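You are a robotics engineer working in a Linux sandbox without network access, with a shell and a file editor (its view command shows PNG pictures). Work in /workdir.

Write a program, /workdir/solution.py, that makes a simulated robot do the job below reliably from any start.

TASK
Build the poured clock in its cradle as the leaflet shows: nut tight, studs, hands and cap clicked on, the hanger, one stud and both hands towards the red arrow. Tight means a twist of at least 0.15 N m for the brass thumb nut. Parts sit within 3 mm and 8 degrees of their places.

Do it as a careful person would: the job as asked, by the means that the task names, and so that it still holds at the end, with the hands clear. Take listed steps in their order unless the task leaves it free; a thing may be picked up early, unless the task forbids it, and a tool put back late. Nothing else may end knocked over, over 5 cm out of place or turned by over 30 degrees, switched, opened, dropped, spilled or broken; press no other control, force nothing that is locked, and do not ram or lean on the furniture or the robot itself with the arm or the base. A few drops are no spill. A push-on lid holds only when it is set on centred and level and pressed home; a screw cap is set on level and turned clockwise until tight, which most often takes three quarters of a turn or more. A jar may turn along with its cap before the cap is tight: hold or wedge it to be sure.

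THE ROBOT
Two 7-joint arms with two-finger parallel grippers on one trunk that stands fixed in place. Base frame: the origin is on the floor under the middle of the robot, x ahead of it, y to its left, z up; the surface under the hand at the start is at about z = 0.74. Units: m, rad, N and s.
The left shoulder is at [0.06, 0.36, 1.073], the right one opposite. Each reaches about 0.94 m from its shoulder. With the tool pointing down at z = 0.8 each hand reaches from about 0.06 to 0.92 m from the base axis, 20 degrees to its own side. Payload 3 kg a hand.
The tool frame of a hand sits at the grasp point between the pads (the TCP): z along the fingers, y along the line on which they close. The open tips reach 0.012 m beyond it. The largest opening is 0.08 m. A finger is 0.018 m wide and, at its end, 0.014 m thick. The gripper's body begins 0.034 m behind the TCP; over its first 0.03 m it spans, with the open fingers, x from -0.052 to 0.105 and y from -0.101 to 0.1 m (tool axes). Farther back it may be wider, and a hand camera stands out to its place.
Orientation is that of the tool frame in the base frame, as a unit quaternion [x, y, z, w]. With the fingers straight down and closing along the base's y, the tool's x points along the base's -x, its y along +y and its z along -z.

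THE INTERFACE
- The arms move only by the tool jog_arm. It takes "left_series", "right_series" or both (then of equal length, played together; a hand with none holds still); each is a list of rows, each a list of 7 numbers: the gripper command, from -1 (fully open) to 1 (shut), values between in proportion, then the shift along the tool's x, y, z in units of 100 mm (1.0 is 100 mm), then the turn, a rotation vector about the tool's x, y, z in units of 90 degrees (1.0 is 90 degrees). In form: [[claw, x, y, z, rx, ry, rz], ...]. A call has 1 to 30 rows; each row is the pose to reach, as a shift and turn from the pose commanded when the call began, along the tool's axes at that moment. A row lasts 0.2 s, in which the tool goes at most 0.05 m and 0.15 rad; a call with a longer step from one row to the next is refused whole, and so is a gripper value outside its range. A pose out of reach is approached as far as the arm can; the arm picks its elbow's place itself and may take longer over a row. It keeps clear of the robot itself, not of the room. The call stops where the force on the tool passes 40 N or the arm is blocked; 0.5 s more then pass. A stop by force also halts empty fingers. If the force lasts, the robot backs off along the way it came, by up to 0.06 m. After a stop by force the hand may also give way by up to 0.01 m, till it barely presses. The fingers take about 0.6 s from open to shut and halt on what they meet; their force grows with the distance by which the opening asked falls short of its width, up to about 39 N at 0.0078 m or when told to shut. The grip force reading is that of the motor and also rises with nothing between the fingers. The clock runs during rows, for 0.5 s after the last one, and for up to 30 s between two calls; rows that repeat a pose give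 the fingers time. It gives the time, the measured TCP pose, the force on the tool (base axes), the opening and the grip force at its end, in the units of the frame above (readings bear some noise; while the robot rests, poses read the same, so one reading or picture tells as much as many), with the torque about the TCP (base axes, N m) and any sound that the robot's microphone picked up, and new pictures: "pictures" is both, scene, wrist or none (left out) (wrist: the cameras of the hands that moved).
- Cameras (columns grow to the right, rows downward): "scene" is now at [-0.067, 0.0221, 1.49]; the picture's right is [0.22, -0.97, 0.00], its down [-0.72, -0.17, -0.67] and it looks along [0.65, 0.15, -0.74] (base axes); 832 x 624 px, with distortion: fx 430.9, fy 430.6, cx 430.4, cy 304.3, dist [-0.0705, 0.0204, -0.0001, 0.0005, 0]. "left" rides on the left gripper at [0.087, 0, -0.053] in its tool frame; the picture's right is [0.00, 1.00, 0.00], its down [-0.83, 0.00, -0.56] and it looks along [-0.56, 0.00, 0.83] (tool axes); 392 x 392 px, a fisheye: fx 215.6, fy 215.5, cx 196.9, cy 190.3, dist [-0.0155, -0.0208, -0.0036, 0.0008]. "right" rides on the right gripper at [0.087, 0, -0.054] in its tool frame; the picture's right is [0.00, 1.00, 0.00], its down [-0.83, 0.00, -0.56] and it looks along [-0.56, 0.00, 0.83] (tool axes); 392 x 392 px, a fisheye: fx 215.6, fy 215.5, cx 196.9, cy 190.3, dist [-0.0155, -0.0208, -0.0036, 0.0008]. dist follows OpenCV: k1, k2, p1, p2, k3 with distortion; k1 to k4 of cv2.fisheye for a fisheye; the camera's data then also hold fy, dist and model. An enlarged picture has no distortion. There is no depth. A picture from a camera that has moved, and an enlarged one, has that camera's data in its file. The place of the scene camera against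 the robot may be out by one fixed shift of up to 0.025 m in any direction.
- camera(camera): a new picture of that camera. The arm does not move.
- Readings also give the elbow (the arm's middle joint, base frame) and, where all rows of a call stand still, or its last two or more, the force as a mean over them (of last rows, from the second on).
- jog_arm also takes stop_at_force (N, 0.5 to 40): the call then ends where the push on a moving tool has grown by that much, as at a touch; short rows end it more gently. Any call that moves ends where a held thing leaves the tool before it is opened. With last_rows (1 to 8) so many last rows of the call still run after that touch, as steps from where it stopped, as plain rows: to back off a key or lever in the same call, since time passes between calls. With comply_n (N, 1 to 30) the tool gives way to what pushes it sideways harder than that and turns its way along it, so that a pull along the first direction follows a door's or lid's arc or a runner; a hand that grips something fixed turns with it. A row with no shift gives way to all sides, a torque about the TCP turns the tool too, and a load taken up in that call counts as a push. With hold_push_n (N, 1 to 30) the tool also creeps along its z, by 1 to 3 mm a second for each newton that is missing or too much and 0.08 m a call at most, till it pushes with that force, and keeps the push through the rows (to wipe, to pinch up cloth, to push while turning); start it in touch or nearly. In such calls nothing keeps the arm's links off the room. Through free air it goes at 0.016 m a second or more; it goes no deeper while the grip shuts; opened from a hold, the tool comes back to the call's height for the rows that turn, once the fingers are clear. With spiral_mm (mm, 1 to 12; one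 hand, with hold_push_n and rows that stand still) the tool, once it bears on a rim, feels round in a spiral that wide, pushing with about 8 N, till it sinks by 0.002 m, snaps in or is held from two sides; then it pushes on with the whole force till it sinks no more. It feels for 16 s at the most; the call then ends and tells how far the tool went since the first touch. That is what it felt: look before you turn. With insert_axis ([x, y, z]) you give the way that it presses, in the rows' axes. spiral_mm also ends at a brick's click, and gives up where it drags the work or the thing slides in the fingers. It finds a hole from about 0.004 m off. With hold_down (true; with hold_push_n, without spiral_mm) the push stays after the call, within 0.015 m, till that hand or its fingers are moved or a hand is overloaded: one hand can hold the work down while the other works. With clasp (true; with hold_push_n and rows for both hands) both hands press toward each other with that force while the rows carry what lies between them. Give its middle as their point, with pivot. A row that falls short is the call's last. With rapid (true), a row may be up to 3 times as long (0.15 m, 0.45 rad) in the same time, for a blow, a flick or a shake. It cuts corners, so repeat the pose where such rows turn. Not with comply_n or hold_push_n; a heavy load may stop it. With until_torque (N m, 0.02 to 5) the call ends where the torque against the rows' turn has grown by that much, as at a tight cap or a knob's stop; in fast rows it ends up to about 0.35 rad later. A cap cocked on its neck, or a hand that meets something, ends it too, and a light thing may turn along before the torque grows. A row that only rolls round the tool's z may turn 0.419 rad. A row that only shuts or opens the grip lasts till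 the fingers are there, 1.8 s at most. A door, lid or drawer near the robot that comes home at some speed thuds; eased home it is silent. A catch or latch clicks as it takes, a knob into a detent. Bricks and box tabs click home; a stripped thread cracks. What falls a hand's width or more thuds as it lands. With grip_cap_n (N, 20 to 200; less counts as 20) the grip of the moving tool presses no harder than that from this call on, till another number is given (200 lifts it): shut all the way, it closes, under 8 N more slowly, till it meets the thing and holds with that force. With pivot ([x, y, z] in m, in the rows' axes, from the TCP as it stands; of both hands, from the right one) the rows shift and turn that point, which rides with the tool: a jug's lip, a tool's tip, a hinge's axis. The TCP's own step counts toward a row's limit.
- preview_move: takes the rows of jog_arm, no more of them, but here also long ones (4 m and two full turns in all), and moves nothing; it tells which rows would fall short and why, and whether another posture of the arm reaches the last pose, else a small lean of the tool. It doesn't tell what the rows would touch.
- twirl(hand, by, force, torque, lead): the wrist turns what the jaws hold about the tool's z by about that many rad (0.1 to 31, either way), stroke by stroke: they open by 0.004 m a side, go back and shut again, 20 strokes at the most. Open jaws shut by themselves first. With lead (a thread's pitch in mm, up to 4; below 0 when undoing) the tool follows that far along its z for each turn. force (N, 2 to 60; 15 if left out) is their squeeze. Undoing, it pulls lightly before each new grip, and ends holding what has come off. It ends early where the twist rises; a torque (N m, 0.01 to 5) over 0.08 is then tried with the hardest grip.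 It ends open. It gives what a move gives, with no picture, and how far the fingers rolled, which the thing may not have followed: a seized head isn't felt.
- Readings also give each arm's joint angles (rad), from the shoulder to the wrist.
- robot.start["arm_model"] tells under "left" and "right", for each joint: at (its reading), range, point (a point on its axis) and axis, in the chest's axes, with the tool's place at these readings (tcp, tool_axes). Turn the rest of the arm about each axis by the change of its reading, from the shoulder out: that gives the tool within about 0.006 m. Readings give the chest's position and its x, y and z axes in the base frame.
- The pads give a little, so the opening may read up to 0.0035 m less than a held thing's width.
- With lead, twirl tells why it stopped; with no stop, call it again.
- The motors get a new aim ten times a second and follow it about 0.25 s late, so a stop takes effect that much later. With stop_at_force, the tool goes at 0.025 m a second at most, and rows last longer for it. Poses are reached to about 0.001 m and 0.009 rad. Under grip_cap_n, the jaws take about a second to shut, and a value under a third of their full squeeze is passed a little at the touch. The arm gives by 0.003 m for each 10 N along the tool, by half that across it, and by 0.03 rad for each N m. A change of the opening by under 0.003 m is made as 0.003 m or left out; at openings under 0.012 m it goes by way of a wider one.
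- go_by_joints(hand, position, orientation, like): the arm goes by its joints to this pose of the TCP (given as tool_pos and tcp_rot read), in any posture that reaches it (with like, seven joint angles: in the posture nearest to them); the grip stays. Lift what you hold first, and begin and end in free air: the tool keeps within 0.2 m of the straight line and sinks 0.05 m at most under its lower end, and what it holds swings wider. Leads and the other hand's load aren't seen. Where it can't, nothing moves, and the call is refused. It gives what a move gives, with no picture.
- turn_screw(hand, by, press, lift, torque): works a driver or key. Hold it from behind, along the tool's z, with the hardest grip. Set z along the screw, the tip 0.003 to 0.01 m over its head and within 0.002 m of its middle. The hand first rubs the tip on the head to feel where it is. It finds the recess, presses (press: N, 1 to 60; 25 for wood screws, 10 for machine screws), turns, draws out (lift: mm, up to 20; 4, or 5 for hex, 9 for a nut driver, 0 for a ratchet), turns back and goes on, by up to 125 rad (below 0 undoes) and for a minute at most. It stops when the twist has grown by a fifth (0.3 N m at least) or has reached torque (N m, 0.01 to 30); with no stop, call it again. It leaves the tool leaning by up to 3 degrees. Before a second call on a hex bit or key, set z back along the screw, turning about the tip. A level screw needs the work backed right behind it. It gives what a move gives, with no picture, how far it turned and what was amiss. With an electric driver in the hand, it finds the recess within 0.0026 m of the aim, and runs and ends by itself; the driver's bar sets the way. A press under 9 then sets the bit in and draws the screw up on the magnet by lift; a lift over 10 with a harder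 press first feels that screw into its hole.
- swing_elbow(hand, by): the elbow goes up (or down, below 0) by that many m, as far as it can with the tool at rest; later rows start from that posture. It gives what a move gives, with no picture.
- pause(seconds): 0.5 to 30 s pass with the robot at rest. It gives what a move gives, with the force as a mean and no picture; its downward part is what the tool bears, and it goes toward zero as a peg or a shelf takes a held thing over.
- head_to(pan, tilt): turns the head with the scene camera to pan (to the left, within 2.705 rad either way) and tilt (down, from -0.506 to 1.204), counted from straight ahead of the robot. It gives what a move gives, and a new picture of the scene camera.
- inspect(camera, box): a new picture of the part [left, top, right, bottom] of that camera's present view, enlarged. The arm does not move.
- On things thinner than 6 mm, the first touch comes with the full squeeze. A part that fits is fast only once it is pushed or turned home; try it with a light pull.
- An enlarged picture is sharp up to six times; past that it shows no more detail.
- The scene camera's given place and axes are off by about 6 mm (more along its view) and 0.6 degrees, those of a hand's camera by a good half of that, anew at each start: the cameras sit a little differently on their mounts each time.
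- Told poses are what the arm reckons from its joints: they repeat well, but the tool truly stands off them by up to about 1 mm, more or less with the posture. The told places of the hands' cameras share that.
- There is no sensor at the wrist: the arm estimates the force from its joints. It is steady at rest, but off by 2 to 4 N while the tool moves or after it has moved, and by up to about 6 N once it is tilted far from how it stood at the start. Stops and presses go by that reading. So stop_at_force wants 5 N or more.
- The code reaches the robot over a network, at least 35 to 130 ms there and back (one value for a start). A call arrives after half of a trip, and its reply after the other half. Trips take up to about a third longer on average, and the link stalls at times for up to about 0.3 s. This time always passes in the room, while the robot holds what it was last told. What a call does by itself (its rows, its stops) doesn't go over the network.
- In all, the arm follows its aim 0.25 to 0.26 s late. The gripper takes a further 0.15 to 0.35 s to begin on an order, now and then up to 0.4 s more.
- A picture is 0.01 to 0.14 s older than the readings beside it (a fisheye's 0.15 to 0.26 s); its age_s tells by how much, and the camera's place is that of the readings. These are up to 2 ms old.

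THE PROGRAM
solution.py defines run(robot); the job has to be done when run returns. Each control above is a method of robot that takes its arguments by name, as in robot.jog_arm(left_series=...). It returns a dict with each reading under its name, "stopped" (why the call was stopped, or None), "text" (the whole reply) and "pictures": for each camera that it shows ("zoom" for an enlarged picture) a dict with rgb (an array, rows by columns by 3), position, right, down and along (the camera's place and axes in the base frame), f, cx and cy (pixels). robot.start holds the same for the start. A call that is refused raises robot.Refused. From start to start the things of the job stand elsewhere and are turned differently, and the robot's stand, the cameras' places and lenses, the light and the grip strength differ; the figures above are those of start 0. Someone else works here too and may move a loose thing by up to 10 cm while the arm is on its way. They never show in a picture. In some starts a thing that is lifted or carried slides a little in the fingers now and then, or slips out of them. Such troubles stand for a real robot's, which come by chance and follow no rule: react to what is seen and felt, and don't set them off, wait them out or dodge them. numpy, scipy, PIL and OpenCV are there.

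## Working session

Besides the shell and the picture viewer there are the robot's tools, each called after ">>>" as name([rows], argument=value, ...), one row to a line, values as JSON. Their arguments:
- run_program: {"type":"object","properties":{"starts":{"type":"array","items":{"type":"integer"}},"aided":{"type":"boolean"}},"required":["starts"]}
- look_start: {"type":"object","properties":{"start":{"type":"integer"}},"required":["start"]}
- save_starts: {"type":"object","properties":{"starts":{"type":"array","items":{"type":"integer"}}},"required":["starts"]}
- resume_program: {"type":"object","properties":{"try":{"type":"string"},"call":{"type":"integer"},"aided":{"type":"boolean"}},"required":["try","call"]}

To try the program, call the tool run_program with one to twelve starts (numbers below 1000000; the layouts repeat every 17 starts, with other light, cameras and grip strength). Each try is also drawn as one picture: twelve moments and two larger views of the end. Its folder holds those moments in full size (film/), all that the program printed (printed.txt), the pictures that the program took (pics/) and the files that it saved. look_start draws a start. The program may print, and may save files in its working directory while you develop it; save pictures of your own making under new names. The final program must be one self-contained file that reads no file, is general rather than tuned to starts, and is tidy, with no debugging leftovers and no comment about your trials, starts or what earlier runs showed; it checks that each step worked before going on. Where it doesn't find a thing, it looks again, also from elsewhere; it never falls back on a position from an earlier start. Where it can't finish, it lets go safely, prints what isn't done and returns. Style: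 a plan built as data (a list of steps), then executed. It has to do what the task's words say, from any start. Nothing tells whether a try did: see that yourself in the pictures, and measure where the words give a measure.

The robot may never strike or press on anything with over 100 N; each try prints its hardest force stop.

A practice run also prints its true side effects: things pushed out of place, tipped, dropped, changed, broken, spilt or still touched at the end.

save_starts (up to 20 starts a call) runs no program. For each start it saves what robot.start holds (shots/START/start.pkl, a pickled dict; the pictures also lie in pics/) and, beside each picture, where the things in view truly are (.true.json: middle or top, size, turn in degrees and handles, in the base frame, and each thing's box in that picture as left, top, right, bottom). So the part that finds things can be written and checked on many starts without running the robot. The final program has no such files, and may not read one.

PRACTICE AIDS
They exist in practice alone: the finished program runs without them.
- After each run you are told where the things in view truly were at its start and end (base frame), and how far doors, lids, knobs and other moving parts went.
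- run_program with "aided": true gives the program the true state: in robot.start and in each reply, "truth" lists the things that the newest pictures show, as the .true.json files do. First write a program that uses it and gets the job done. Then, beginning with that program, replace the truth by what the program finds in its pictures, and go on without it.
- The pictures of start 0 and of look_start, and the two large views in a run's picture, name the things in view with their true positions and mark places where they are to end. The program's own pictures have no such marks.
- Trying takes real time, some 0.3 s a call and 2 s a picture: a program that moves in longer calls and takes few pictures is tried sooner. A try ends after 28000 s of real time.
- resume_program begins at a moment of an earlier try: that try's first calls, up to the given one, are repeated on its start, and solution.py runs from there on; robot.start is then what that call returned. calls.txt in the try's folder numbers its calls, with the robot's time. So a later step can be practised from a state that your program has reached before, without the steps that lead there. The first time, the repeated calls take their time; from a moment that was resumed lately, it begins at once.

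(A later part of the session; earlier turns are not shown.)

>>> run_program(starts=[459,460,461,462,463,464,465,466,467,468])

```text
start 459: the program ran to its end; ended at 2034 s after 872 calls; force stops 0; side effects: none; picture: runs/100_start459/film.png
truly, at the start (base frame, m): clock cradle middle [0.697, 0.156, 0.763], turned 82.0 degrees; black clock movement middle [0.519, 0.473, 0.773], turned 141.0 degrees; poured clock face middle [0.715, 0.483, 0.782], turned -91.0 degrees; brass thumb nut middle [0.518, -0.181, 0.749], turned -162.0 degrees; brass hour stud middle [0.682, -0.274, 0.747], turned 53.0 degrees; brass hour stud middle [0.643, -0.219, 0.756], turned 173.0 degrees; brass hour stud middle [0.749, -0.214, 0.756], turned 124.0 degrees; brass hour stud middle [0.65, -0.114, 0.756], turned -118.0 degrees; short yellow hand middle [0.64, -0.085, 0.759], turned -90.0 degrees; long white hand middle [0.649, -0.145, 0.759], turned -90.0 degrees; red centre cap middle [0.696, -0.203, 0.753], turned -131.0 degrees; clock hand board middle [0.678, -0.15, 0.749], turned -90.0 degrees; clock face board middle [0.665, 0.485, 0.759], turned -91.0 degrees
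truly, at the end (base frame, m): clock cradle middle [0.697, 0.156, 0.763], turned 82.0 degrees; black clock movement middle [0.704, 0.155, 0.794], turned 82.0 degrees; poured clock face middle [0.713, 0.154, 0.789], turned -100.0 degrees; brass thumb nut middle [0.713, 0.154, 0.796], turned -150.0 degrees; brass hour stud middle [0.726, 0.224, 0.794], turned 50.0 degrees; brass hour stud middle [0.701, 0.084, 0.794], turned -52.0 degrees; brass hour stud middle [0.643, 0.166, 0.794], turned -9.0 degrees; brass hour stud middle [0.783, 0.142, 0.794], turned 35.0 degrees; short yellow hand middle [0.695, 0.156, 0.805], turned 81.0 degrees; long white hand middle [0.686, 0.157, 0.811], turned 82.0 degrees; red centre cap middle [0.713, 0.154, 0.818], turned -105.0 degrees; clock face board middle [0.665, 0.485, 0.759], turned -91.0 degrees
movement into the nest, hanger to the arrow: the movement was dropped
nut tight, a stud hole to the arrow: the nut was dropped
nut tight, a stud hole to the arrow: the nut has slipped out of the fingers
first stud clicked in: the stud was dropped
first stud clicked in: the stud has slipped out of the fingers
second stud clicked in: the stud is not where it was seen
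third stud clicked in: the stud was dropped
fourth stud clicked in: the stud has slipped out of the fingers
yellow hand clicked on, to the arrow: the yellow hand was dropped
white hand clicked on, to the arrow: the white hand was dropped
cap clicked on: the cap was dropped
The clock is built.

start 460: the program ran to its end; ended at 2180 s after 901 calls; force stops 0; side effects: none; picture: runs/100_start460/film.png
truly, at the start (base frame, m): clock cradle middle [0.645, 0.154, 0.763], turned -64.0 degrees; black clock movement middle [0.381, 0.334, 0.764], turned 19.0 degrees; poured clock face middle [0.728, 0.45, 0.782], turned -90.0 degrees; brass thumb nut middle [0.571, -0.244, 0.753], turned 12.0 degrees; brass hour stud middle [0.72, -0.219, 0.756], turned -16.0 degrees; brass hour stud middle [0.697, -0.051, 0.756], turned 0.0 degrees; brass hour stud middle [0.617, -0.249, 0.756], turned 145.0 degrees; brass hour stud middle [0.74, -0.298, 0.746], turned 28.0 degrees; short yellow hand middle [0.634, -0.081, 0.759], turned -92.0 degrees; long white hand middle [0.641, -0.142, 0.759], turned -92.0 degrees; red centre cap middle [0.842, -0.233, 0.744], turned 88.0 degrees; clock hand board middle [0.669, -0.148, 0.749], turned -92.0 degrees; clock face board middle [0.678, 0.45, 0.759], turned -90.0 degrees
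truly, at the end (base frame, m): clock cradle middle [0.645, 0.153, 0.763], turned -64.0 degrees; black clock movement middle [0.64, 0.151, 0.794], turned -64.0 degrees; poured clock face middle [0.633, 0.146, 0.789], turned -64.0 degrees; brass thumb nut middle [0.632, 0.147, 0.796], turned 112.0 degrees; brass hour stud middle [0.663, 0.082, 0.794], turned 5.0 degrees; brass hour stud middle [0.697, 0.177, 0.794], turned 13.0 degrees; brass hour stud middle [0.569, 0.116, 0.794], turned -66.0 degrees; brass hour stud middle [0.602, 0.21, 0.794], turned -56.0 degrees; short yellow hand middle [0.648, 0.155, 0.805], turned -65.0 degrees; long white hand middle [0.656, 0.159, 0.811], turned -64.0 degrees; red centre cap middle [0.632, 0.147, 0.818], turned 102.0 degrees; clock face board middle [0.678, 0.45, 0.759], turned -90.0 degrees
movement into the nest, hanger to the arrow: the movement was dropped
movement into the nest, hanger to the arrow: the movement is not where it was seen
nut tight, a stud hole to the arrow: the nut was dropped
first stud clicked in: the stud was dropped
first stud clicked in: something is in the way at the stud
third stud clicked in: the stud was dropped
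fourth stud clicked in: something is in the way at the stud
yellow hand clicked on, to the arrow: the yellow hand was dropped
yellow hand clicked on, to the arrow: the yellow hand has moved
white hand clicked on, to the arrow: the white hand was dropped
cap clicked on: the cap was dropped
The clock is built.

start 461: the program ran to its end; ended at 2465 s after 1022 calls; force stops 0; side effects: none; picture: runs/100_start461/film.png
truly, at the start (base frame, m): clock cradle middle [0.724, 0.07, 0.763], turned -105.0 degrees; black clock movement middle [0.605, 0.279, 0.773], turned 65.0 degrees; poured clock face middle [0.76, 0.345, 0.782], turned -85.0 degrees; brass thumb nut middle [0.632, -0.375, 0.75], turned -14.0 degrees; brass hour stud middle [0.741, -0.201, 0.756], turned 4.0 degrees; short yellow hand middle [0.675, -0.188, 0.759], turned -86.0 degrees; long white hand middle [0.689, -0.248, 0.759], turned -86.0 degrees; clock hand board middle [0.718, -0.25, 0.749], turned -86.0 degrees; clock face board middle [0.71, 0.341, 0.759], turned -85.0 degrees
truly, at the end (base frame, m): clock cradle middle [0.726, 0.071, 0.763], turned -105.0 degrees; black clock movement middle [0.72, 0.072, 0.794], turned -105.0 degrees; poured clock face middle [0.712, 0.074, 0.789], turned -104.0 degrees; brass thumb nut middle [0.712, 0.074, 0.796], turned 16.0 degrees; brass hour stud middle [0.695, 0.005, 0.794], turned -100.0 degrees; brass hour stud middle [0.643, 0.092, 0.794], turned -78.0 degrees; brass hour stud middle [0.781, 0.057, 0.794], turned -72.0 degrees; brass hour stud middle [0.73, 0.143, 0.794], turned -12.0 degrees; short yellow hand middle [0.729, 0.069, 0.805], turned -105.0 degrees; long white hand middle [0.738, 0.067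, 0.811], turned -105.0 degrees; red centre cap middle [0.712, 0.074, 0.818], turned -118.0 degrees
movement into the nest, hanger to the arrow: the movement was dropped
movement into the nest, hanger to the arrow: the movement is not where it was seen
nut tight, a stud hole to the arrow: the nut was dropped
first stud clicked in: the stud was dropped
third stud clicked in: the stud was dropped
yellow hand clicked on, to the arrow: the yellow hand was dropped
yellow hand clicked on, to the arrow: the fingers have missed the yellow hand
white hand clicked on, to the arrow: the white hand was dropped
white hand clicked on, to the arrow: something is in the way at the white hand
white hand clicked on, to the arrow: the white hand does not come within reach of its place
cap clicked on: the cap was dropped
The clock is built.

start 462: the program ran to its end; ended at 810 s after 289 calls; force stops 0; side effects: none; picture: runs/100_start462/film.png
truly, at the start (base frame, m): clock cradle middle [0.678, 0.0, 0.763], turned -90.0 degrees; black clock movement middle [0.503, 0.188, 0.769], turned 115.0 degrees; poured clock face middle [0.728, 0.3, 0.782], turned -90.0 degrees; brass thumb nut middle [0.567, -0.256, 0.753], turned 158.0 degrees; brass hour stud middle [0.761, -0.281, 0.756], turned -11.0 degrees; brass hour stud middle [0.815, -0.264, 0.756], turned -17.0 degrees; brass hour stud middle [0.695, -0.299, 0.756], turned 93.0 degrees; brass hour stud middle [0.683, -0.198, 0.756], turned -173.0 degrees; short yellow hand middle [0.633, -0.233, 0.759], turned -98.0 degrees; long white hand middle [0.634, -0.294, 0.759], turned -98.0 degrees; red centre cap middle [0.735, -0.32, 0.753], turned -162.0 degrees; clock hand board middle [0.662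, -0.303, 0.749], turned -98.0 degrees; clock face board middle [0.678, 0.3, 0.759], turned -90.0 degrees
truly, at the end (base frame, m): clock cradle middle [0.678, 0.0, 0.763], turned -90.0 degrees; black clock movement middle [0.639, 0.169, 0.756], turned -77.0 degrees; poured clock face middle [0.728, 0.3, 0.782], turned -90.0 degrees; brass thumb nut middle [0.567, -0.256, 0.753], turned 158.0 degrees; brass hour stud middle [0.761, -0.281, 0.756], turned -11.0 degrees; brass hour stud middle [0.815, -0.264, 0.756], turned -17.0 degrees; brass hour stud middle [0.695, -0.299, 0.756], turned 93.0 degrees; brass hour stud middle [0.683, -0.198, 0.756], turned -173.0 degrees; short yellow hand middle [0.633, -0.233, 0.759], turned -98.0 degrees; long white hand middle [0.634, -0.294, 0.759], turned -98.0 degrees; red centre cap middle [0.735, -0.32, 0.753], turned -162.0 degrees
movement into the nest, hanger to the arrow: the movement was dropped
movement into the nest, hanger to the arrow: the movement is not where it was seen
movement into the nest, hanger to the arrow: something is in the way at the movement
movement into the nest, hanger to the arrow: something is in the way at the movement
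movement into the nest, hanger to the arrow: the movement is not where it was seen
movement into the nest, hanger to the arrow: the fingers do not close on the movement
movement into the nest, hanger to the arrow: something is in the way at the movement
movement into the nest, hanger to the arrow: the movement is not where it was seen
movement into the nest, hanger to the arrow: the fingers do not close on the movement
movement into the nest, hanger to the arrow: the fingers do not close on the movement
Not done: movement into the nest, hanger to the arrow; face over the shaft; nut tight, a stud hole to the arrow; first stud clicked in; second stud clicked in; third stud clicked in; fourth stud clicked in; yellow hand clicked on, to the arrow; white hand clicked on, to the arrow; cap clicked on

start 463: the program ran to its end; ended at 2580 s after 1089 calls; force stops 0; side effects: none; picture: runs/100_start463/film.png
truly, at the start (base frame, m): clock cradle middle [0.694, 0.037, 0.763], turned 104.0 degrees; black clock movement middle [0.513, 0.298, 0.773], turned 48.0 degrees; poured clock face middle [0.676, 0.332, 0.782], turned -97.0 degrees; brass thumb nut middle [0.397, -0.166, 0.744], turned -25.0 degrees; brass hour stud middle [0.739, -0.278, 0.756], turned 111.0 degrees; brass hour stud middle [0.671, -0.357, 0.756], turned -138.0 degrees; brass hour stud middle [0.824, -0.305, 0.756], turned 127.0 degrees; brass hour stud middle [0.711, -0.239, 0.756], turned 102.0 degrees; short yellow hand middle [0.64, -0.185, 0.759], turned -90.0 degrees; long white hand middle [0.649, -0.245, 0.759], turned -90.0 degrees; red centre cap middle [0.686, -0.169, 0.753], turned -86.0 degrees; clock hand board middle [0.678, -0.25, 0.749], turned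 -90.0 degrees; clock face board middle [0.626, 0.337, 0.759], turned -97.0 degrees; clock leaflet middle [0.947, 0.043, 0.873], turned -90.0 degrees
truly, at the end (base frame, m): clock cradle middle [0.694, 0.036, 0.763], turned 104.0 degrees; black clock movement middle [0.701, 0.038, 0.794], turned 104.0 degrees; poured clock face middle [0.71, 0.041, 0.789], turned -168.0 degrees; brass thumb nut middle [0.709, 0.04, 0.796], turned -3.0 degrees; brass hour stud middle [0.694, 0.11, 0.794], turned 153.0 degrees; brass hour stud middle [0.725, -0.028, 0.794], turned -111.0 degrees; brass hour stud middle [0.64, 0.026, 0.794], turned 156.0 degrees; brass hour stud middle [0.779, 0.056, 0.794], turned 135.0 degrees; short yellow hand middle [0.692, 0.036, 0.805], turned 104.0 degrees; long white hand middle [0.683, 0.034, 0.811], turned 103.0 degrees; red centre cap middle [0.709, 0.04, 0.818], turned -29.0 degrees; clock face board middle [0.626, 0.338, 0.759], turned -97.0 degrees
movement into the nest, hanger to the arrow: the movement was dropped
face over the shaft: forced alarm
face over the shaft: forced alarm
face over the shaft: forced alarm
nut tight, a stud hole to the arrow: the nut was dropped
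first stud clicked in: the stud was dropped
third stud clicked in: the stud was dropped
yellow hand clicked on, to the arrow: the yellow hand was dropped
yellow hand clicked on, to the arrow: the fingers have missed the yellow hand
white hand clicked on, to the arrow: the white hand was dropped
white hand clicked on, to the arrow: the white hand has moved
white hand clicked on, to the arrow: the white hand has slipped out of the fingers
cap clicked on: the cap was dropped
The clock is built.

start 464: the program ran to its end; ended at 3047 s after 1175 calls; force stops 0; side effects: none; picture: runs/100_start464/film.png
truly, at the start (base frame, m): clock cradle middle [0.747, 0.002, 0.763], turned 0.0 degrees; black clock movement middle [0.568, 0.279, 0.772], turned -101.0 degrees; poured clock face middle [0.774, 0.275, 0.782], turned -89.0 degrees; brass thumb nut middle [0.564, -0.25, 0.749], turned 13.0 degrees; brass hour stud middle [0.799, -0.332, 0.756], turned -164.0 degrees; brass hour stud middle [0.782, -0.253, 0.756], turned 176.0 degrees; brass hour stud middle [0.666, -0.212, 0.756], turned -35.0 degrees; brass hour stud middle [0.791, -0.406, 0.756], turned -45.0 degrees; short yellow hand middle [0.686, -0.243, 0.759], turned -92.0 degrees; long white hand middle [0.692, -0.303, 0.759], turned -92.0 degrees; clock hand board middle [0.721, -0.309, 0.749], turned -92.0 degrees; clock face board middle [0.724, 0.274, 0.759], turned -89.0 degrees
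truly, at the end (base frame, m): clock cradle middle [0.661, 0.029, 0.763], turned 2.0 degrees; black clock movement middle [0.662, 0.023, 0.794], turned 2.0 degrees; poured clock face middle [0.663, 0.015, 0.789], turned -87.0 degrees; brass thumb nut middle [0.663, 0.014, 0.796], turned -152.0 degrees; brass hour stud middle [0.666, -0.056, 0.794], turned -161.0 degrees; brass hour stud middle [0.734, 0.018, 0.794], turned -164.0 degrees; brass hour stud middle [0.592, 0.012, 0.794], turned 74.0 degrees; brass hour stud middle [0.66, 0.086, 0.794], turned 16.0 degrees; short yellow hand middle [0.662, 0.032, 0.805], turned 1.0 degrees; long white hand middle [0.662, 0.041, 0.811], turned 2.0 degrees; red centre cap middle [0.663, 0.014, 0.818], turned -118.0 degrees
movement into the nest, hanger to the arrow: the movement was dropped
nut tight, a stud hole to the arrow: the nut was dropped
nut tight, a stud hole to the arrow: the nut does not take the thread this way up
first stud clicked in: the stud was dropped
first stud clicked in: the stud is not where it was seen
first stud clicked in: the stud is not where it was seen
third stud clicked in: the stud was dropped
fourth stud clicked in: the stud is not where it was seen
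yellow hand clicked on, to the arrow: the yellow hand was dropped
white hand clicked on, to the arrow: the white hand was dropped
white hand clicked on, to the arrow: something is in the way at the white hand
white hand clicked on, to the arrow: something is in the way at the white hand
white hand clicked on, to the arrow: the fingers do not close on the white hand
cap clicked on: the cap was dropped
The clock is built.

start 465: the program ran to its end; ended at 2086 s after 917 calls; force stops 0; side effects: none; picture: runs/100_start465/film.png
truly, at the start (base frame, m): clock cradle middle [0.686, -0.07, 0.763], turned 90.0 degrees; black clock movement middle [0.54, 0.273, 0.773], turned 166.0 degrees; poured clock face middle [0.701, 0.333, 0.782], turned -100.0 degrees; brass thumb nut middle [0.395, -0.247, 0.744], turned -66.0 degrees; brass hour stud middle [0.842, -0.362, 0.746], turned 92.0 degrees; brass hour stud middle [0.738, -0.201, 0.756], turned -161.0 degrees; brass hour stud middle [0.752, -0.285, 0.756], turned 69.0 degrees; brass hour stud middle [0.785, -0.42, 0.747], turned -42.0 degrees; short yellow hand middle [0.64, -0.235, 0.759], turned -90.0 degrees; long white hand middle [0.649, -0.295, 0.759], turned -90.0 degrees; red centre cap middle [0.724, -0.281, 0.753], turned -14.0 degrees; clock hand board middle [0.678, -0.3, 0.749], turned -90.0 degrees
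truly, at the end (base frame, m): clock cradle middle [0.687, -0.07, 0.763], turned 90.0 degrees; black clock movement middle [0.693, -0.069, 0.794], turned 90.0 degrees; poured clock face middle [0.702, -0.069, 0.789], turned 180.0 degrees; brass thumb nut middle [0.702, -0.069, 0.796], turned -17.0 degrees; brass hour stud middle [0.631, -0.069, 0.794], turned -149.0 degrees; brass hour stud middle [0.773, -0.069, 0.794], turned -138.0 degrees; brass hour stud middle [0.702, -0.14, 0.794], turned 85.0 degrees; brass hour stud middle [0.702, 0.002, 0.794], turned -15.0 degrees; short yellow hand middle [0.684, -0.069, 0.805], turned 90.0 degrees; long white hand middle [0.675, -0.069, 0.811], turned 90.0 degrees; red centre cap middle [0.702, -0.069, 0.818], turned 16.0 degrees; clock face board middle [0.651, 0.342, 0.759], turned -100.0 degrees
movement into the nest, hanger to the arrow: the movement was dropped
face over the shaft: forced alarm
face over the shaft: forced alarm
face over the shaft: forced alarm
nut tight, a stud hole to the arrow: the nut was dropped
first stud clicked in: the stud was dropped
third stud clicked in: the stud was dropped
yellow hand clicked on, to the arrow: the yellow hand was dropped
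white hand clicked on, to the arrow: the white hand was dropped
cap clicked on: the cap was dropped
The clock is built.

start 466: the program ran to its end; ended at 2810 s after 1174 calls; force stops 0; side effects: none; picture: runs/100_start466/film.png
truly, at the start (base frame, m): clock cradle middle [0.641, 0.084, 0.763], turned -114.0 degrees; black clock movement middle [0.35, 0.275, 0.764], turned 46.0 degrees; poured clock face middle [0.728, 0.35, 0.782], turned -90.0 degrees; brass thumb nut middle [0.545, -0.333, 0.753], turned 19.0 degrees; brass hour stud middle [0.719, -0.198, 0.756], turned 24.0 degrees; brass hour stud middle [0.757, -0.333, 0.756], turned 119.0 degrees; brass hour stud middle [0.645, -0.149, 0.756], turned -38.0 degrees; brass hour stud middle [0.789, -0.35, 0.756], turned 89.0 degrees; short yellow hand middle [0.637, -0.178, 0.759], turned -92.0 degrees; long white hand middle [0.645, -0.238, 0.759], turned -92.0 degrees; red centre cap middle [0.634, -0.287, 0.753], turned 179.0 degrees; clock hand board middle [0.673, -0.244, 0.749], turned -92.0 degrees; clock face board middle [0.678, 0.35, 0.759], turned -90.0 degrees; clock leaflet middle [0.949, 0.057, 0.873], turned -90.0 degrees
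truly, at the end (base frame, m): clock cradle middle [0.642, 0.082, 0.763], turned -114.0 degrees; black clock movement middle [0.637, 0.084, 0.794], turned -113.0 degrees; poured clock face middle [0.629, 0.087, 0.789], turned -113.0 degrees; brass thumb nut middle [0.629, 0.088, 0.796], turned 48.0 degrees; brass hour stud middle [0.694, 0.059, 0.794], turned 45.0 degrees; brass hour stud middle [0.657, 0.152, 0.794], turned 133.0 degrees; brass hour stud middle [0.667, 0.016, 0.768], turned 143.0 degrees; brass hour stud middle [0.6, 0.022, 0.794], turned 122.0 degrees; short yellow hand middle [0.645, 0.08, 0.805], turned -114.0 degrees; long white hand middle [0.654, 0.077, 0.811], turned -113.0 degrees; red centre cap middle [0.629, 0.088, 0.818], turned -145.0 degrees
movement into the nest, hanger to the arrow: the movement was dropped
movement into the nest, hanger to the arrow: the movement is not down in the nest with its hanger to the arrow
face over the shaft: forced alarm
face over the shaft: forced alarm
face over the shaft: forced alarm
nut tight, a stud hole to the arrow: the nut was dropped
first stud clicked in: the stud was dropped
third stud clicked in: the stud was dropped
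fourth stud clicked in: the stud has moved
fourth stud clicked in: the fingers do not close on the stud
fourth stud clicked in: the stud is not where it was seen
fourth stud clicked in: the stud is not where it was seen
fourth stud clicked in: the stud is not where it was seen
fourth stud clicked in: the stud is not where it was seen
fourth stud clicked in: the stud is not where it was seen
fourth stud clicked in: the stud is not where it was seen
fourth stud clicked in: the stud is not where it was seen
fourth stud clicked in: the stud is not where it was seen
yellow hand clicked on, to the arrow: the yellow hand was dropped
white hand clicked on, to the arrow: the white hand was dropped
cap clicked on: the cap was dropped
The clock is built.

start 467: the program ran to its end; ended at 2720 s after 1038 calls; force stops 1, the hardest at 40 N; side effects: none; picture: runs/100_start467/film.png
truly, at the start (base frame, m): clock cradle middle [0.756, 0.108, 0.763], turned -14.0 degrees; black clock movement middle [0.503, 0.332, 0.768], turned 131.0 degrees; poured clock face middle [0.745, 0.414, 0.782], turned -96.0 degrees; brass thumb nut middle [0.592, -0.137, 0.753], turned -121.0 degrees; brass hour stud middle [0.701, -0.089, 0.756], turned -61.0 degrees; brass hour stud middle [0.863, -0.103, 0.756], turned -124.0 degrees; brass hour stud middle [0.781, -0.284, 0.756], turned 47.0 degrees; short yellow hand middle [0.681, -0.125, 0.759], turned -89.0 degrees; long white hand middle [0.691, -0.184, 0.759], turned -89.0 degrees; red centre cap middle [0.751, -0.149, 0.753], turned 152.0 degrees; clock face board middle [0.695, 0.419, 0.759], turned -96.0 degrees; clock hand board middle [0.72, -0.189, 0.749], turned -89.0 degrees
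truly, at the end (base frame, m): clock cradle middle [0.756, 0.108, 0.763], turned -14.0 degrees; black clock movement middle [0.755, 0.101, 0.794], turned -14.0 degrees; poured clock face middle [0.752, 0.093, 0.789], turned -105.0 degrees; brass thumb nut middle [0.752, 0.093, 0.796], turned -114.0 degrees; brass hour stud middle [0.821, 0.074, 0.794], turned -59.0 degrees; brass hour stud middle [0.829, -0.068, 0.747], turned -128.0 degrees; brass hour stud middle [0.771, 0.161, 0.794], turned 128.0 degrees; brass hour stud middle [0.734, 0.024, 0.794], turned -169.0 degrees; short yellow hand middle [0.756, 0.11, 0.805], turned -13.0 degrees; long white hand middle [0.759, 0.119, 0.811], turned -14.0 degrees; red centre cap middle [0.752, 0.093, 0.818], turned -172.0 degrees
movement into the nest, hanger to the arrow: the movement was dropped
movement into the nest, hanger to the arrow: the movement is not where it was seen
nut tight, a stud hole to the arrow: the nut has slipped out of the fingers
nut tight, a stud hole to the arrow: the nut was dropped
first stud clicked in: the stud was dropped
second stud clicked in: the stud and its place are not seen where they were
second stud clicked in: the stud and its place are not seen where they were
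second stud clicked in: the right arm fell short
third stud clicked in: the stud was dropped
third stud clicked in: there is no room for the fingers
third stud clicked in: the stud has slipped out of the fingers
fourth stud clicked in: there is no room for the fingers
fourth stud clicked in: there is no room for the fingers
fourth stud clicked in: there is no room for the fingers
fourth stud clicked in: there is no room for the fingers
fourth stud clicked in: there is no room for the fingers
fourth stud clicked in: there is no room for the fingers
fourth stud clicked in: there is no room for the fingers
fourth stud clicked in: there is no room for the fingers
fourth stud clicked in: there is no room for the fingers
fourth stud clicked in: there is no room for the fingers
yellow hand clicked on, to the arrow: the yellow hand was dropped
white hand clicked on, to the arrow: the white hand was dropped
white hand clicked on, to the arrow: the white hand has slipped out of the fingers
white hand clicked on, to the arrow: the white hand has slipped out of the fingers
cap clicked on: the cap was dropped
The clock is built.

start 468: the program ran to its end; ended at 2991 s after 1264 calls; force stops 0; side effects: none; picture: runs/100_start468/film.png
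truly, at the start (base frame, m): clock cradle middle [0.697, -0.055, 0.763], turned 77.0 degrees; black clock movement middle [0.531, 0.182, 0.773], turned 7.0 degrees; poured clock face middle [0.728, 0.261, 0.782], turned -89.0 degrees; brass thumb nut middle [0.527, -0.252, 0.753], turned -3.0 degrees; brass hour stud middle [0.692, -0.357, 0.756], turned -123.0 degrees; brass hour stud middle [0.738, -0.37, 0.756], turned 172.0 degrees; brass hour stud middle [0.683, -0.323, 0.756], turned 32.0 degrees; short yellow hand middle [0.627, -0.297, 0.759], turned -93.0 degrees; long white hand middle [0.633, -0.357, 0.759], turned -93.0 degrees; red centre cap middle [0.745, -0.337, 0.753], turned -70.0 degrees; clock face board middle [0.678, 0.261, 0.759], turned -89.0 degrees; clock hand board middle [0.661, -0.364, 0.749], turned -93.0 degrees
truly, at the end (base frame, m): clock cradle middle [0.652, 0.006, 0.763], turned 77.0 degrees; black clock movement middle [0.658, 0.005, 0.794], turned 77.0 degrees; poured clock face middle [0.666, 0.003, 0.789], turned -103.0 degrees; brass thumb nut middle [0.667, 0.003, 0.796], turned 30.0 degrees; brass hour stud middle [0.682, 0.072, 0.794], turned -91.0 degrees; brass hour stud middle [0.65, -0.066, 0.794], turned -157.0 degrees; brass hour stud middle [0.597, 0.019, 0.794], turned -84.0 degrees; brass hour stud middle [0.735, -0.013, 0.794], turned 79.0 degrees; short yellow hand middle [0.673, -0.104, 0.762], turned -15.0 degrees; long white hand middle [0.651, 0.092, 0.794], turned 29.0 degrees; red centre cap middle [0.411, 0.0, 0.747], turned 45.0 degrees; clock hand board middle [0.661, -0.369, 0.749], turned -93.0 degrees

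nut tight, a stud hole to the arrow: the nut was dropped
first stud clicked in: the stud was dropped
third stud clicked in: the stud was dropped
third stud clicked in: the fingers have missed the stud
yellow hand clicked on, to the arrow: the yellow hand was dropped
yellow hand clicked on, to the arrow: the yellow hand is not where it was seen
yellow hand clicked on, to the arrow: the yellow hand is not where it was seen
yellow hand clicked on, to the arrow: the yellow hand is not where it was seen
yellow hand clicked on, to the arrow: the yellow hand is not where it was seen
yellow hand clicked on, to the arrow: the yellow hand is not where it was seen
yellow hand clicked on, to the arrow: the yellow hand is not where it was seen
yellow hand clicked on, to the arrow: the yellow hand is not where it was seen
yellow hand clicked on, to the arrow: the yellow hand is not where it was seen
yellow hand clicked on, to the arrow: the yellow hand is not where it was seen
white hand clicked on, to the arrow: the white hand was dropped
white hand clicked on, to the arrow: the white hand has slipped out of the fingers
white hand clicked on, to the arrow: something is in the way at the white hand
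white hand clicked on, to the arrow: the white hand and its place are not seen where they were
white hand clicked on, to the arrow: the white hand and its place are not seen where they were
white hand clicked on, to the arrow: the white hand and its place are not seen where they were
white hand clicked on, to the arrow: the white hand and its place are not seen where they were
white hand clicked on, to the arrow: the white hand and its place are not seen where they were
white hand clicked on, to the arrow: the white hand and its place are not seen where they were
white hand clicked on, to the arrow: the white hand and its place are not seen where they were
cap clicked on: the white hand was dropped
cap clicked on: the cap and its place are not seen where they were
cap clicked on: the cap and its place are not seen where they were
cap clicked on: the cap has slipped out of the fingers
cap clicked on: the cap and its place are not seen where they were
cap clicked on: the cap has slipped out of the fingers
cap clicked on: the cap and its place are not seen where they were
cap clicked on: the cap has slipped out of the fingers
cap clicked on: the cap and its place are not seen where they were
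cap clicked on: the cap and its place are not seen where they were
The clock is built.
```

```bash
cd /workdir; W=140 dev/lg 100_start462 1 1 | sed -n '/DROP/,$p' | grep -v "survey" | head -60; grep -n "" runs/100_start462/log.txt | grep survey | tail -2 | cut -c1-200
```

```text
 DROP movement at [541.1 164.8 840.2] hd -116 ln 3 rl 7
>>> movement into the nest, hanger to the arrow: the movement was dropped
 TRUE 
 obs8 fitted<identify s0.17 [667.7 -6.6 767.2] y91.8 t10.3 d[6,-6.2 -3.3]
 obs10 fitted<identify s0.23 [668.2 -7,785.1] y92.8 t13.0 d[10,-6.7 13.8]
 obs12 fitted<identify s0.39 [591.5 123.8 746.1] y47.1 t6.9 d[-9.4 -10.4 6.1]
 obs14 fitted<identify s0.50 [591,126.3 758.1] y137.9 t49.7 d[-6.4 -7.9 17.3]
>>> movement into the nest, hanger to the arrow: the movement is not where it was seen
 obs16 fitted<identify s0.21 [661,0.5 770.5] y1.8 t8.9 d[0.7 0.1 0.1]
 obs18 fitted<identify s0.21 [660.5 0,774,] y-89.1 t22.3 d[2.3 0.3 2.6]
 obs20 fitted<identify s0.38 [590.3 126.4 749.2] y47.4 t6.1 d[-10.6 -7.8 9.2]
 obs22 fitted<identify s0.66 [590.8 125.7 761.6] y137.8 t49.0 d[-6.6 -8.5 20.7]
 route 0.1s none
 route 4.4s none
 route 4.7s none
 route 2.6s right cost 3.76 mid [2,0,8.9] pick [587.3 128.9 775.8] hd 138 ln -21 rl 0 place [456,6,770.2] hd 45 ln 55 rl 0
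 obs24 spot<sight s0.65 [581.7 133.3 772.3] y-131.9 t130.7 d[0.1 0.6 0.2]
 obs25 spot<sight s0.52 [582.3 133.6 771.6] y-131.9 t130.8 d[0.5 0.3 0.7]
86 223s lower<close_on r [588.2 128.8 782.8] hd 138 ln -21 rl 0 F[-1,0,-1] w66.1 
87 224s lower<close_on r [588.8 128.8 782,] hd 138 ln -21 rl 0 F[0,0,0] w66.1 TOUCH
>>> movement into the nest, hanger to the arrow: something is in the way at the movement
 obs26 fitted<identify s0.25 [663.2 -3.2 768.4] y2.8 t11.1 d[1.4 -2.8 -2.1]
 obs28 fitted<identify s0.25 [666.1 -3.5 773.4] y-90.2 t15.3 d[7.9 -3.1 2,]
 obs30 fitted<identify s0.30 [590.4 136.3 745.8] y45.2 t8.0 d[-19.6 -8.9 5.8]
 obs32 fitted<identify s0.80 [585.8 143.9 770.9] y135.9 t130.8 d[-20.6 -1.3 30.1]
 route 0.1s none
 route 4.4s none
 route 5.5s none
 route 2.3s right cost 3.48 mid [2,0,9.6] pick [591.8 138,776.1] hd 135 ln -26 rl 1 place [456.1 6.1 771.3] hd 45 ln 50 rl 0
 obs34 spot<sight s0.64 [585.4 143.9 772,] y-134.5 t130.8 d[0.4 0,1.1]
 obs35 spot<sight s0.55 [585.9 144.3 771.4] y-134.4 t130.9 d[0.5 0.5 0.7]
119 323s lower<close_on r [591.8 138.6 783,] hd 135 ln -26 rl 1 F[0,2,1] w66.1 
120 324s lower<close_on r [592.8 138.6 782.1] hd 135 ln -26 rl 1 F[0,-1,1] w66.1 TOUCH
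>>> movement into the nest, hanger to the arrow: something is in the way at the movement
 obs36 fitted<identify s0.25 [667.6 -5.1 777,] y2.2 t6.3 d[5.9 -4.7 6.5]
 obs38 fitted<identify s0.26 [668.1 -6.2 782.1] y92.4 t10.9 d[9.8 -5.9 10.7]
 obs40 fitted<identify s0.31 [603.1 149.6 743.6] y41.8 t10.1 d[-6.9 1.4 3.6]
 obs42 fitted<identify s0.56 [597.6 144.9 760.8] y132.5 t49.7 d[-8.9 -3.3 20,]
>>> movement into the nest, hanger to the arrow: the movement is not where it was seen
 obs44 fitted<identify s0.17 [663.6 -2.3 765.1] y4.7 t11.3 d[1.9 -2,-5.4]
 obs46 fitted<identify s0.22 [661.1 -1.1 769.9] y-176.1 t10.9 d[2.9 0.8 -1.5]
 obs48 fitted<identify s0.38 [597.1 147.4 748.7] y41.8 t0.7 d[-12.8 0.8 8.7]
 obs50 fitted<identify s0.71 [589.7 154.2 771.4] y132.6 t130.8 d[-16.7 6,30.6]
 route 0.1s none
 route 4.6s none
 route 4.2s none
 route 2.3s left cost 3.27 mid [-4,0,4] pick [593.1 150.4 772.2] hd -48 ln 36 rl -1 place [448.5 5.4 767.2] hd -75 ln -40 rl 0
 obs52 spot<sight s0.75 [589.9 153.8 770.7] y-138.1 t131.6 d[0.2 0.4 0.7]
 obs53 spot<sight s0.76 [590.1 153.9 771.1] y-138.1 t131.5 d[0.2 0.2 0.4]
169 465s lower<close_on l [593.8 150,779.6] hd -48 ln 36 rl -1 F[2,0,-1] w66.1 
170 467s lower<close_on l [593.5 150.2 771.1] hd -48 ln 36 rl -1 F[2,0,0] w66.1 
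>>> movement into the nest, hanger to the arrow: the fingers do not close on the movement
 obs54 fitted<identify s0.22 [663.7 -4.3 766.8] y90.5 t9.5 d[2,-4,-3.8]
 obs56 fitted<identify s0.24 [666.2 -3.6 773.8] y-90.1 t15.9 d[8,-3.3 2.4]
 obs58 fitted<identify s0.43 [602.9 141.8 743.8] y55.3 t12.1 d[-16,-9.4 3.8]
 obs60 fitted<identify s0.73 [605.3 140.1 760.9] y145.6 t49.0 d[-10.1 -11.2 20.1]
 route 0.1s none
 route 4.4s none
 route 3.9s right cost 7.80 mid [-4,0,11] pick [607.9 138.4 774.1] hd 145 ln -31 rl 1 place [447.9 8,770,] hd 105 ln 65 rl 0
 obs62 spot<sight s0.57 [595.7 147,772,] y-124.7 t130.8 d[0.1 0.2 0.6]
273:   survey cra:[663 0] mov:[623 162] fac:[733 299] nut:[564 -255] stu:[758 -282],[690 -297],[808 -264],[680 -199] yel:[610 -230] whi:[606 -290] cap:[729 -320]
282:   survey cra:[663 0] mov:[623 162] fac:[733 299] nut:[564 -255] stu:[758 -282],[690 -297],[809 -265],[680 -199] yel:[610 -230] whi:[606 -290] cap:[730 -320]
```

```bash
cd /workdir; dev/ob 100_start462 "[14,15,22,23,24,25,32,33,52,53,62,63]" 4 400; cat src/c_parts.py
```

```text
# ---------------------------------------------------------------- the parts

# A part's frame has its origin in the middle of the underside (for a stud: of its head), z along the shaft
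# and x towards the hanger, the arrow or the tip. The cradle's origin is on the table, under the nest.

def pointer(cue, length):
    """The shape of a clock hand."""
    sections = [*np.linspace((4, 4.7), (length - 8, 3.5), 12), (length, 0)]
    return [(cue, np.vstack([block([x], [-half, half], [0.8, 3]) for x, half in sections])), (cue, drum(8.2, 0, 4))]


def facing_sides():
    """The edges of both finger pads, fully open, as their own camera sees them (tool frame)."""
    edges = MM * np.array([[(9.3, 41.5, 9.35), (9.3, 46.5, 9.35)], [(9.7, 48.75, 8.3), (9.7, 48.9, -4.2)],
                           [(8.5, 48, -5.7), (-6.5, 47.85, -5.7)], [(-7.6, 46, -5.63), (-7.6, 42, -5.63)]])
    return [("dark", (edge * [1, side, 1])[::side]) for edge in edges for side in (1, -1)]


def placed(shape, pose):
    return [(cue, pose(solid)) for cue, solid in shape]


def points_of(shape):
    return np.vstack([solid for _, solid in shape])


PADS = facing_sides()
CASE = np.vstack([block([-27.7, 27.7], [-26.5, 26.5], [1, 14.6]), block([-26.5, 26.5], [-27.7, 27.7], [1, 14.6]),
                  block([-26.5, 26.5], [-26.5, 26.5], [0, 15.7])])
HANGER = block([28, 46], [-8, 8], [0, 2])
SHAFT = [("brass", drum(4.6, 16, 30)), (None, drum(2.5, 31, 38)), ("brass", drum(1.5, 38, 47))]
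BASE = [("brass", block([-101.2, 131.2], [-101.2, 101.2], [0, 18])),
        ("red", np.vstack([block([99.5], [-12.5, 12.5], [18]), block([128], [0], [18])]))]
POSTS = [("dark", drum(6.7, 21, 45.6, at=corner)) for corner in product((-50, 50), repeat=2)]
NEST = [block([-33, 33], [-33, 33], [30])] + [block([17 * x, 33 * x], [17 * y, 33 * y], [37])
                                              for x, y in product((-1, 1), repeat=2)]
DECK = [block([-99, 129], [-99, 99], [21])]  # the base's top within its bevel, where small parts may come to lie
STUD = [("shiny brass", np.vstack([drum(2.45, 0, -4), drum(1.5, -5.4)])),
        ("shiny brass", np.vstack([drum(6.42, 0, 8), drum(5.7, 8.7)]))]
NUT = [("shiny brass", drum(11.2, 0, 9.1)), ("dark", drum(4.3, 9.1))]
CAP = [("red", np.vstack([drum(6.46, 0.1, 8.1), drum(5.8, 8.75)]))]
PERCH = [block([-5.5, 5.5], [-5.5, 5.5], [0]), block([0, 62], [-2, 2], [0.8])]  # the stand under each clock hand
HOLE_CIRCLE = 71.3


def tipped(tilt, ways=(0,), yaws=(0,)):
    """Turns by a tilt towards each of the ways, of a thing with each of the yaws (all in degrees)."""
    return [Pose(rot=turn(z=way * DEG) @ turn(y=tilt * DEG) @ turn(z=yaw * DEG)) for way, yaw in product(ways, yaws)]


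def aslant(*tilts):
    """How a round part may lean on something."""
    return [(tipped(tilt, range(0, 360, 45)), (10, 10, 0.1)) for tilt in tilts]


def tumbled(length):
    """How a dropped clock hand may lie: propped up or on edge, and with its ends mistaken from afar."""
    lies = [Pose(rot=turn(y=pitch * DEG) @ turn(x=roll * DEG))
            for pitch, roll in ((0, 0), (-20, 0), (20, 0), (38, 0), (0, 35), (0, -35), (6, 65), (6, -65), (6, 90))]
    return [([end @ lie for end in (Pose(), flat(((length - 16) * MM, 0, 0), np.pi)) for lie in lies], (10, 6, 6))]


# The ways in which a thing may rest: turns about its middle, and by how many degrees it may differ from them.
UPRIGHT = [(tipped(0), (0.5, 0.5, 0.1))]
LYING, ON_PIN_AND_RIM = ([(tipped(tilt, range(0, 360, 30)), (0.5, 0.5, 10))] for tilt in (90, 48))
LEANING = [(tipped(26, range(0, 360, 60)), (6, 6, 0.1))]
SQUARE = [(tipped(0, range(0, 90, 15)), 6)]
PROPPED = [(tipped(26, range(0, 360, 45), range(0, 90, 30)), 9)]
TOPPLED = [([pose + 16 * MM * UP for pose in tipped(tilt, range(0, 360, 30))], 9) for tilt in (48, 90)]
POINTING = [(tipped(0), (2, 2, 5)), (tipped(20), 5)]


class Part:
    """A kind of thing. The fingers take it by a body of this width and height, keeping off its lowest part.

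    It stands a foot above the ground, and can be taken alike from so many sides (0: it is round).
    It is looked for in its odd rests only if none of the usual ones fits well. Juts are solids beyond its shape.
    """

    def __init__(self, shape, rests, width, height, foot=0, sides=0, keep_off=-np.inf, middle=0, odd_rests=(), juts=()):
        self.shape, self.rests, self.odd_rests, self.sides = shape, rests, odd_rests, sides
        self.bulk = np.vstack([points_of(shape), *juts])
        self.rolls = any(pose.tilt > 80 * DEG for poses, _ in rests for pose in poses)
        self.width, self.height, self.foot, self.keep_off = MM * np.array([width, height, foot, keep_off])
        self.middle = MM * np.array(middle or (0, 0, height / 2))
        self.overturn = Pose(2 * self.middle, turn(x=np.pi))
        self.size = norm(points_of(shape), axis=1).max()


PARTS = {
    "cradle": Part(BASE + POSTS, [(tipped(0), (0.1, 0.1, 3))], 200, 18, sides=1, middle=(109, 0, 18)),
    "movement": Part([("dark", CASE)] + SHAFT, SQUARE, 56, 16, sides=4, keep_off=3.5, odd_rests=PROPPED + TOPPLED,
                     juts=[HANGER]),
    "face": Part([("blue", drum(85, 0, 6, count=90))], [(tipped(0), (1.5, 1.5, 0.1))], 170, 6),
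    "nut": Part(NUT, UPRIGHT + LEANING, 22.5, 9, keep_off=2, odd_rests=LYING + aslant(55)),
    "stud": Part(STUD, UPRIGHT + LYING + ON_PIN_AND_RIM, 13, 8.7, foot=5.4, odd_rests=aslant(22, 120, 150)),
    "yellow hand": Part(pointer("yellow", 44), POINTING, 16, 4, foot=8, sides=2, keep_off=-1, odd_rests=tumbled(44)),
    "white hand": Part(pointer("white", 62.3), POINTING, 16, 4, foot=8, sides=2, keep_off=-1, odd_rests=tumbled(62)),
    "cap": Part(CAP, UPRIGHT + LYING, 13, 8.75, odd_rests=aslant(28, 58)),
}


def identify(kind, views, rough, doubt):
    """The pose of a thing whose middle is within about this doubt (mm) of where the rough pose has it."""
    part = PARTS[kind]
    middle = Pose(rough(part.middle), rough.rot) if kind != "cradle" else rough @ Pose(part.middle)

    def fitted(rests):
        return likeliest(views, part.shape, [guess(middle @ pose @ Pose(-part.middle), (doubt, doubt, 4), turns)
                                             for poses, turns in rests for pose in poses])

    found = fitted(part.rests)
    if found.support < 0.75 and part.odd_rests:
        found = max(found, fitted(part.odd_rests), key=lambda estimate: estimate.support)
    if kind == "white hand" and min(golden(views, found.pose(block(range(10, 55), [0], [2])), 0.55)) > 0.2:
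        return found._replace(support=0.0)  # the yellow one, whose outline is much the same
    if kind == "movement":
        shaft_up, shaft_down = sorted([found.pose, found.pose @ part.overturn], key=lambda pose: pose.tilt)
        pose = shaft_up if max(golden(views, shaft_up(drum(2.5, 19, 23, 27, count=6)), 0.3)) > 0.2 else shaft_down
        quarters = [pose @ flat((0, 0, 0), yaw) for yaw in np.arange(4) * 90 * DEG]
        return found._replace(pose=max(quarters, key=lambda pose: hanger_clarity(views, pose)))
    if kind == "stud" and found.pose.tilt > 165 * DEG:
        found = found._replace(pose=found.pose @ part.overturn)
    alike_both_ways = kind == "cap" or kind == "stud" and found.pose.tilt < 30 * DEG  # by the outline
    if alike_both_ways and top_roughness(views, found.pose) > 0.05:
        return likeliest(views, part.shape, [guess(found.pose @ part.overturn, 1.5, 0.5)])
    return found


def golden(views, points, least):
    """For each view, the share of these points that look at least this much like brass or yellow."""
    return [np.mean(CUES["brass"](*cv2.split(view.sample(points[None]))) > least) for view in views]


def hanger_clarity(views, pose):
    """How clearly edges show where the hanger of a movement in this pose would have them."""
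    clarity = []
    for view in views:
        outline = view.outline([("dark", HANGER), (None, CASE * [1.08, 1.08, 1])], pose, 3)
        pixels = view.project(outline.points)[:, None] + np.arange(-3, 4)[:, None] * outline.normals[:, None]
        clarity.extend(np.minimum(np.ptp(np.nan_to_num(view.contrast(outline, pixels, 1)), axis=1), 0.1))
    return np.sum(clarity) / (len(clarity) + 20)


def top_roughness(views, pose):
    """How uneven the top of a stud or cap looks, if it shows. It is plain unless it is the pin's or the hole's side."""
    views = [view for view in views if (eye := pose.inverse(view.camera.at))[2] > 0.4 * norm(eye)]
    points = np.vstack([drum(radius, 9, count=24) for radius in (1, 2, 3, 4)])
    plane = np.c_[points[:, :2], np.ones(len(points))]
    shades = [np.nan_to_num(np.log(view.sample(pose(points)[None])[0].sum(1))) for view in views]
    return min(((shade - plane @ np.linalg.lstsq(plane, shade, rcond=None)[0]).std() for shade in shades), default=0)


def hub_shadows(views, pose):
    """How deep the shade is at the foot of a clock hand's hub, in the views that can tell. The underside is flush."""
    strip, depths = pose(block(np.arange(16, 60) / 4, np.linspace(-1.5, 1.5, 5), [3.5])).reshape(-1, 5, 3), []
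    for view in views:
        eye, shades = pose.inverse(view.camera.at), view.sample(strip).mean((1, 2))
        if eye[0] > -0.15 * eye[2] and eye[2] > 0.5 * norm(eye) and shades.min() < 250:
            banks = np.minimum(np.maximum.accumulate(shades), np.maximum.accumulate(shades[::-1])[::-1])
            depths.append((1 - shades / banks).max())
    return depths


def hole_bearing(views, face):
    """The bearing of one of the four stud holes of the face."""
    rings = np.array([face(drum(HOLE_CIRCLE + offset, 6, count=720)) for offset in (-0.8, 0, 0.8)])
    quarters = [CUES["hole"](*cv2.split(view.sample(rings))).mean(0).reshape(4, -1) for view in views]
    profile = np.nanmean(np.concatenate(quarters), axis=0)
    return face.yaw + np.argmax(sum(np.roll(profile, step) for step in range(-3, 4))) * 0.5 * DEG
```

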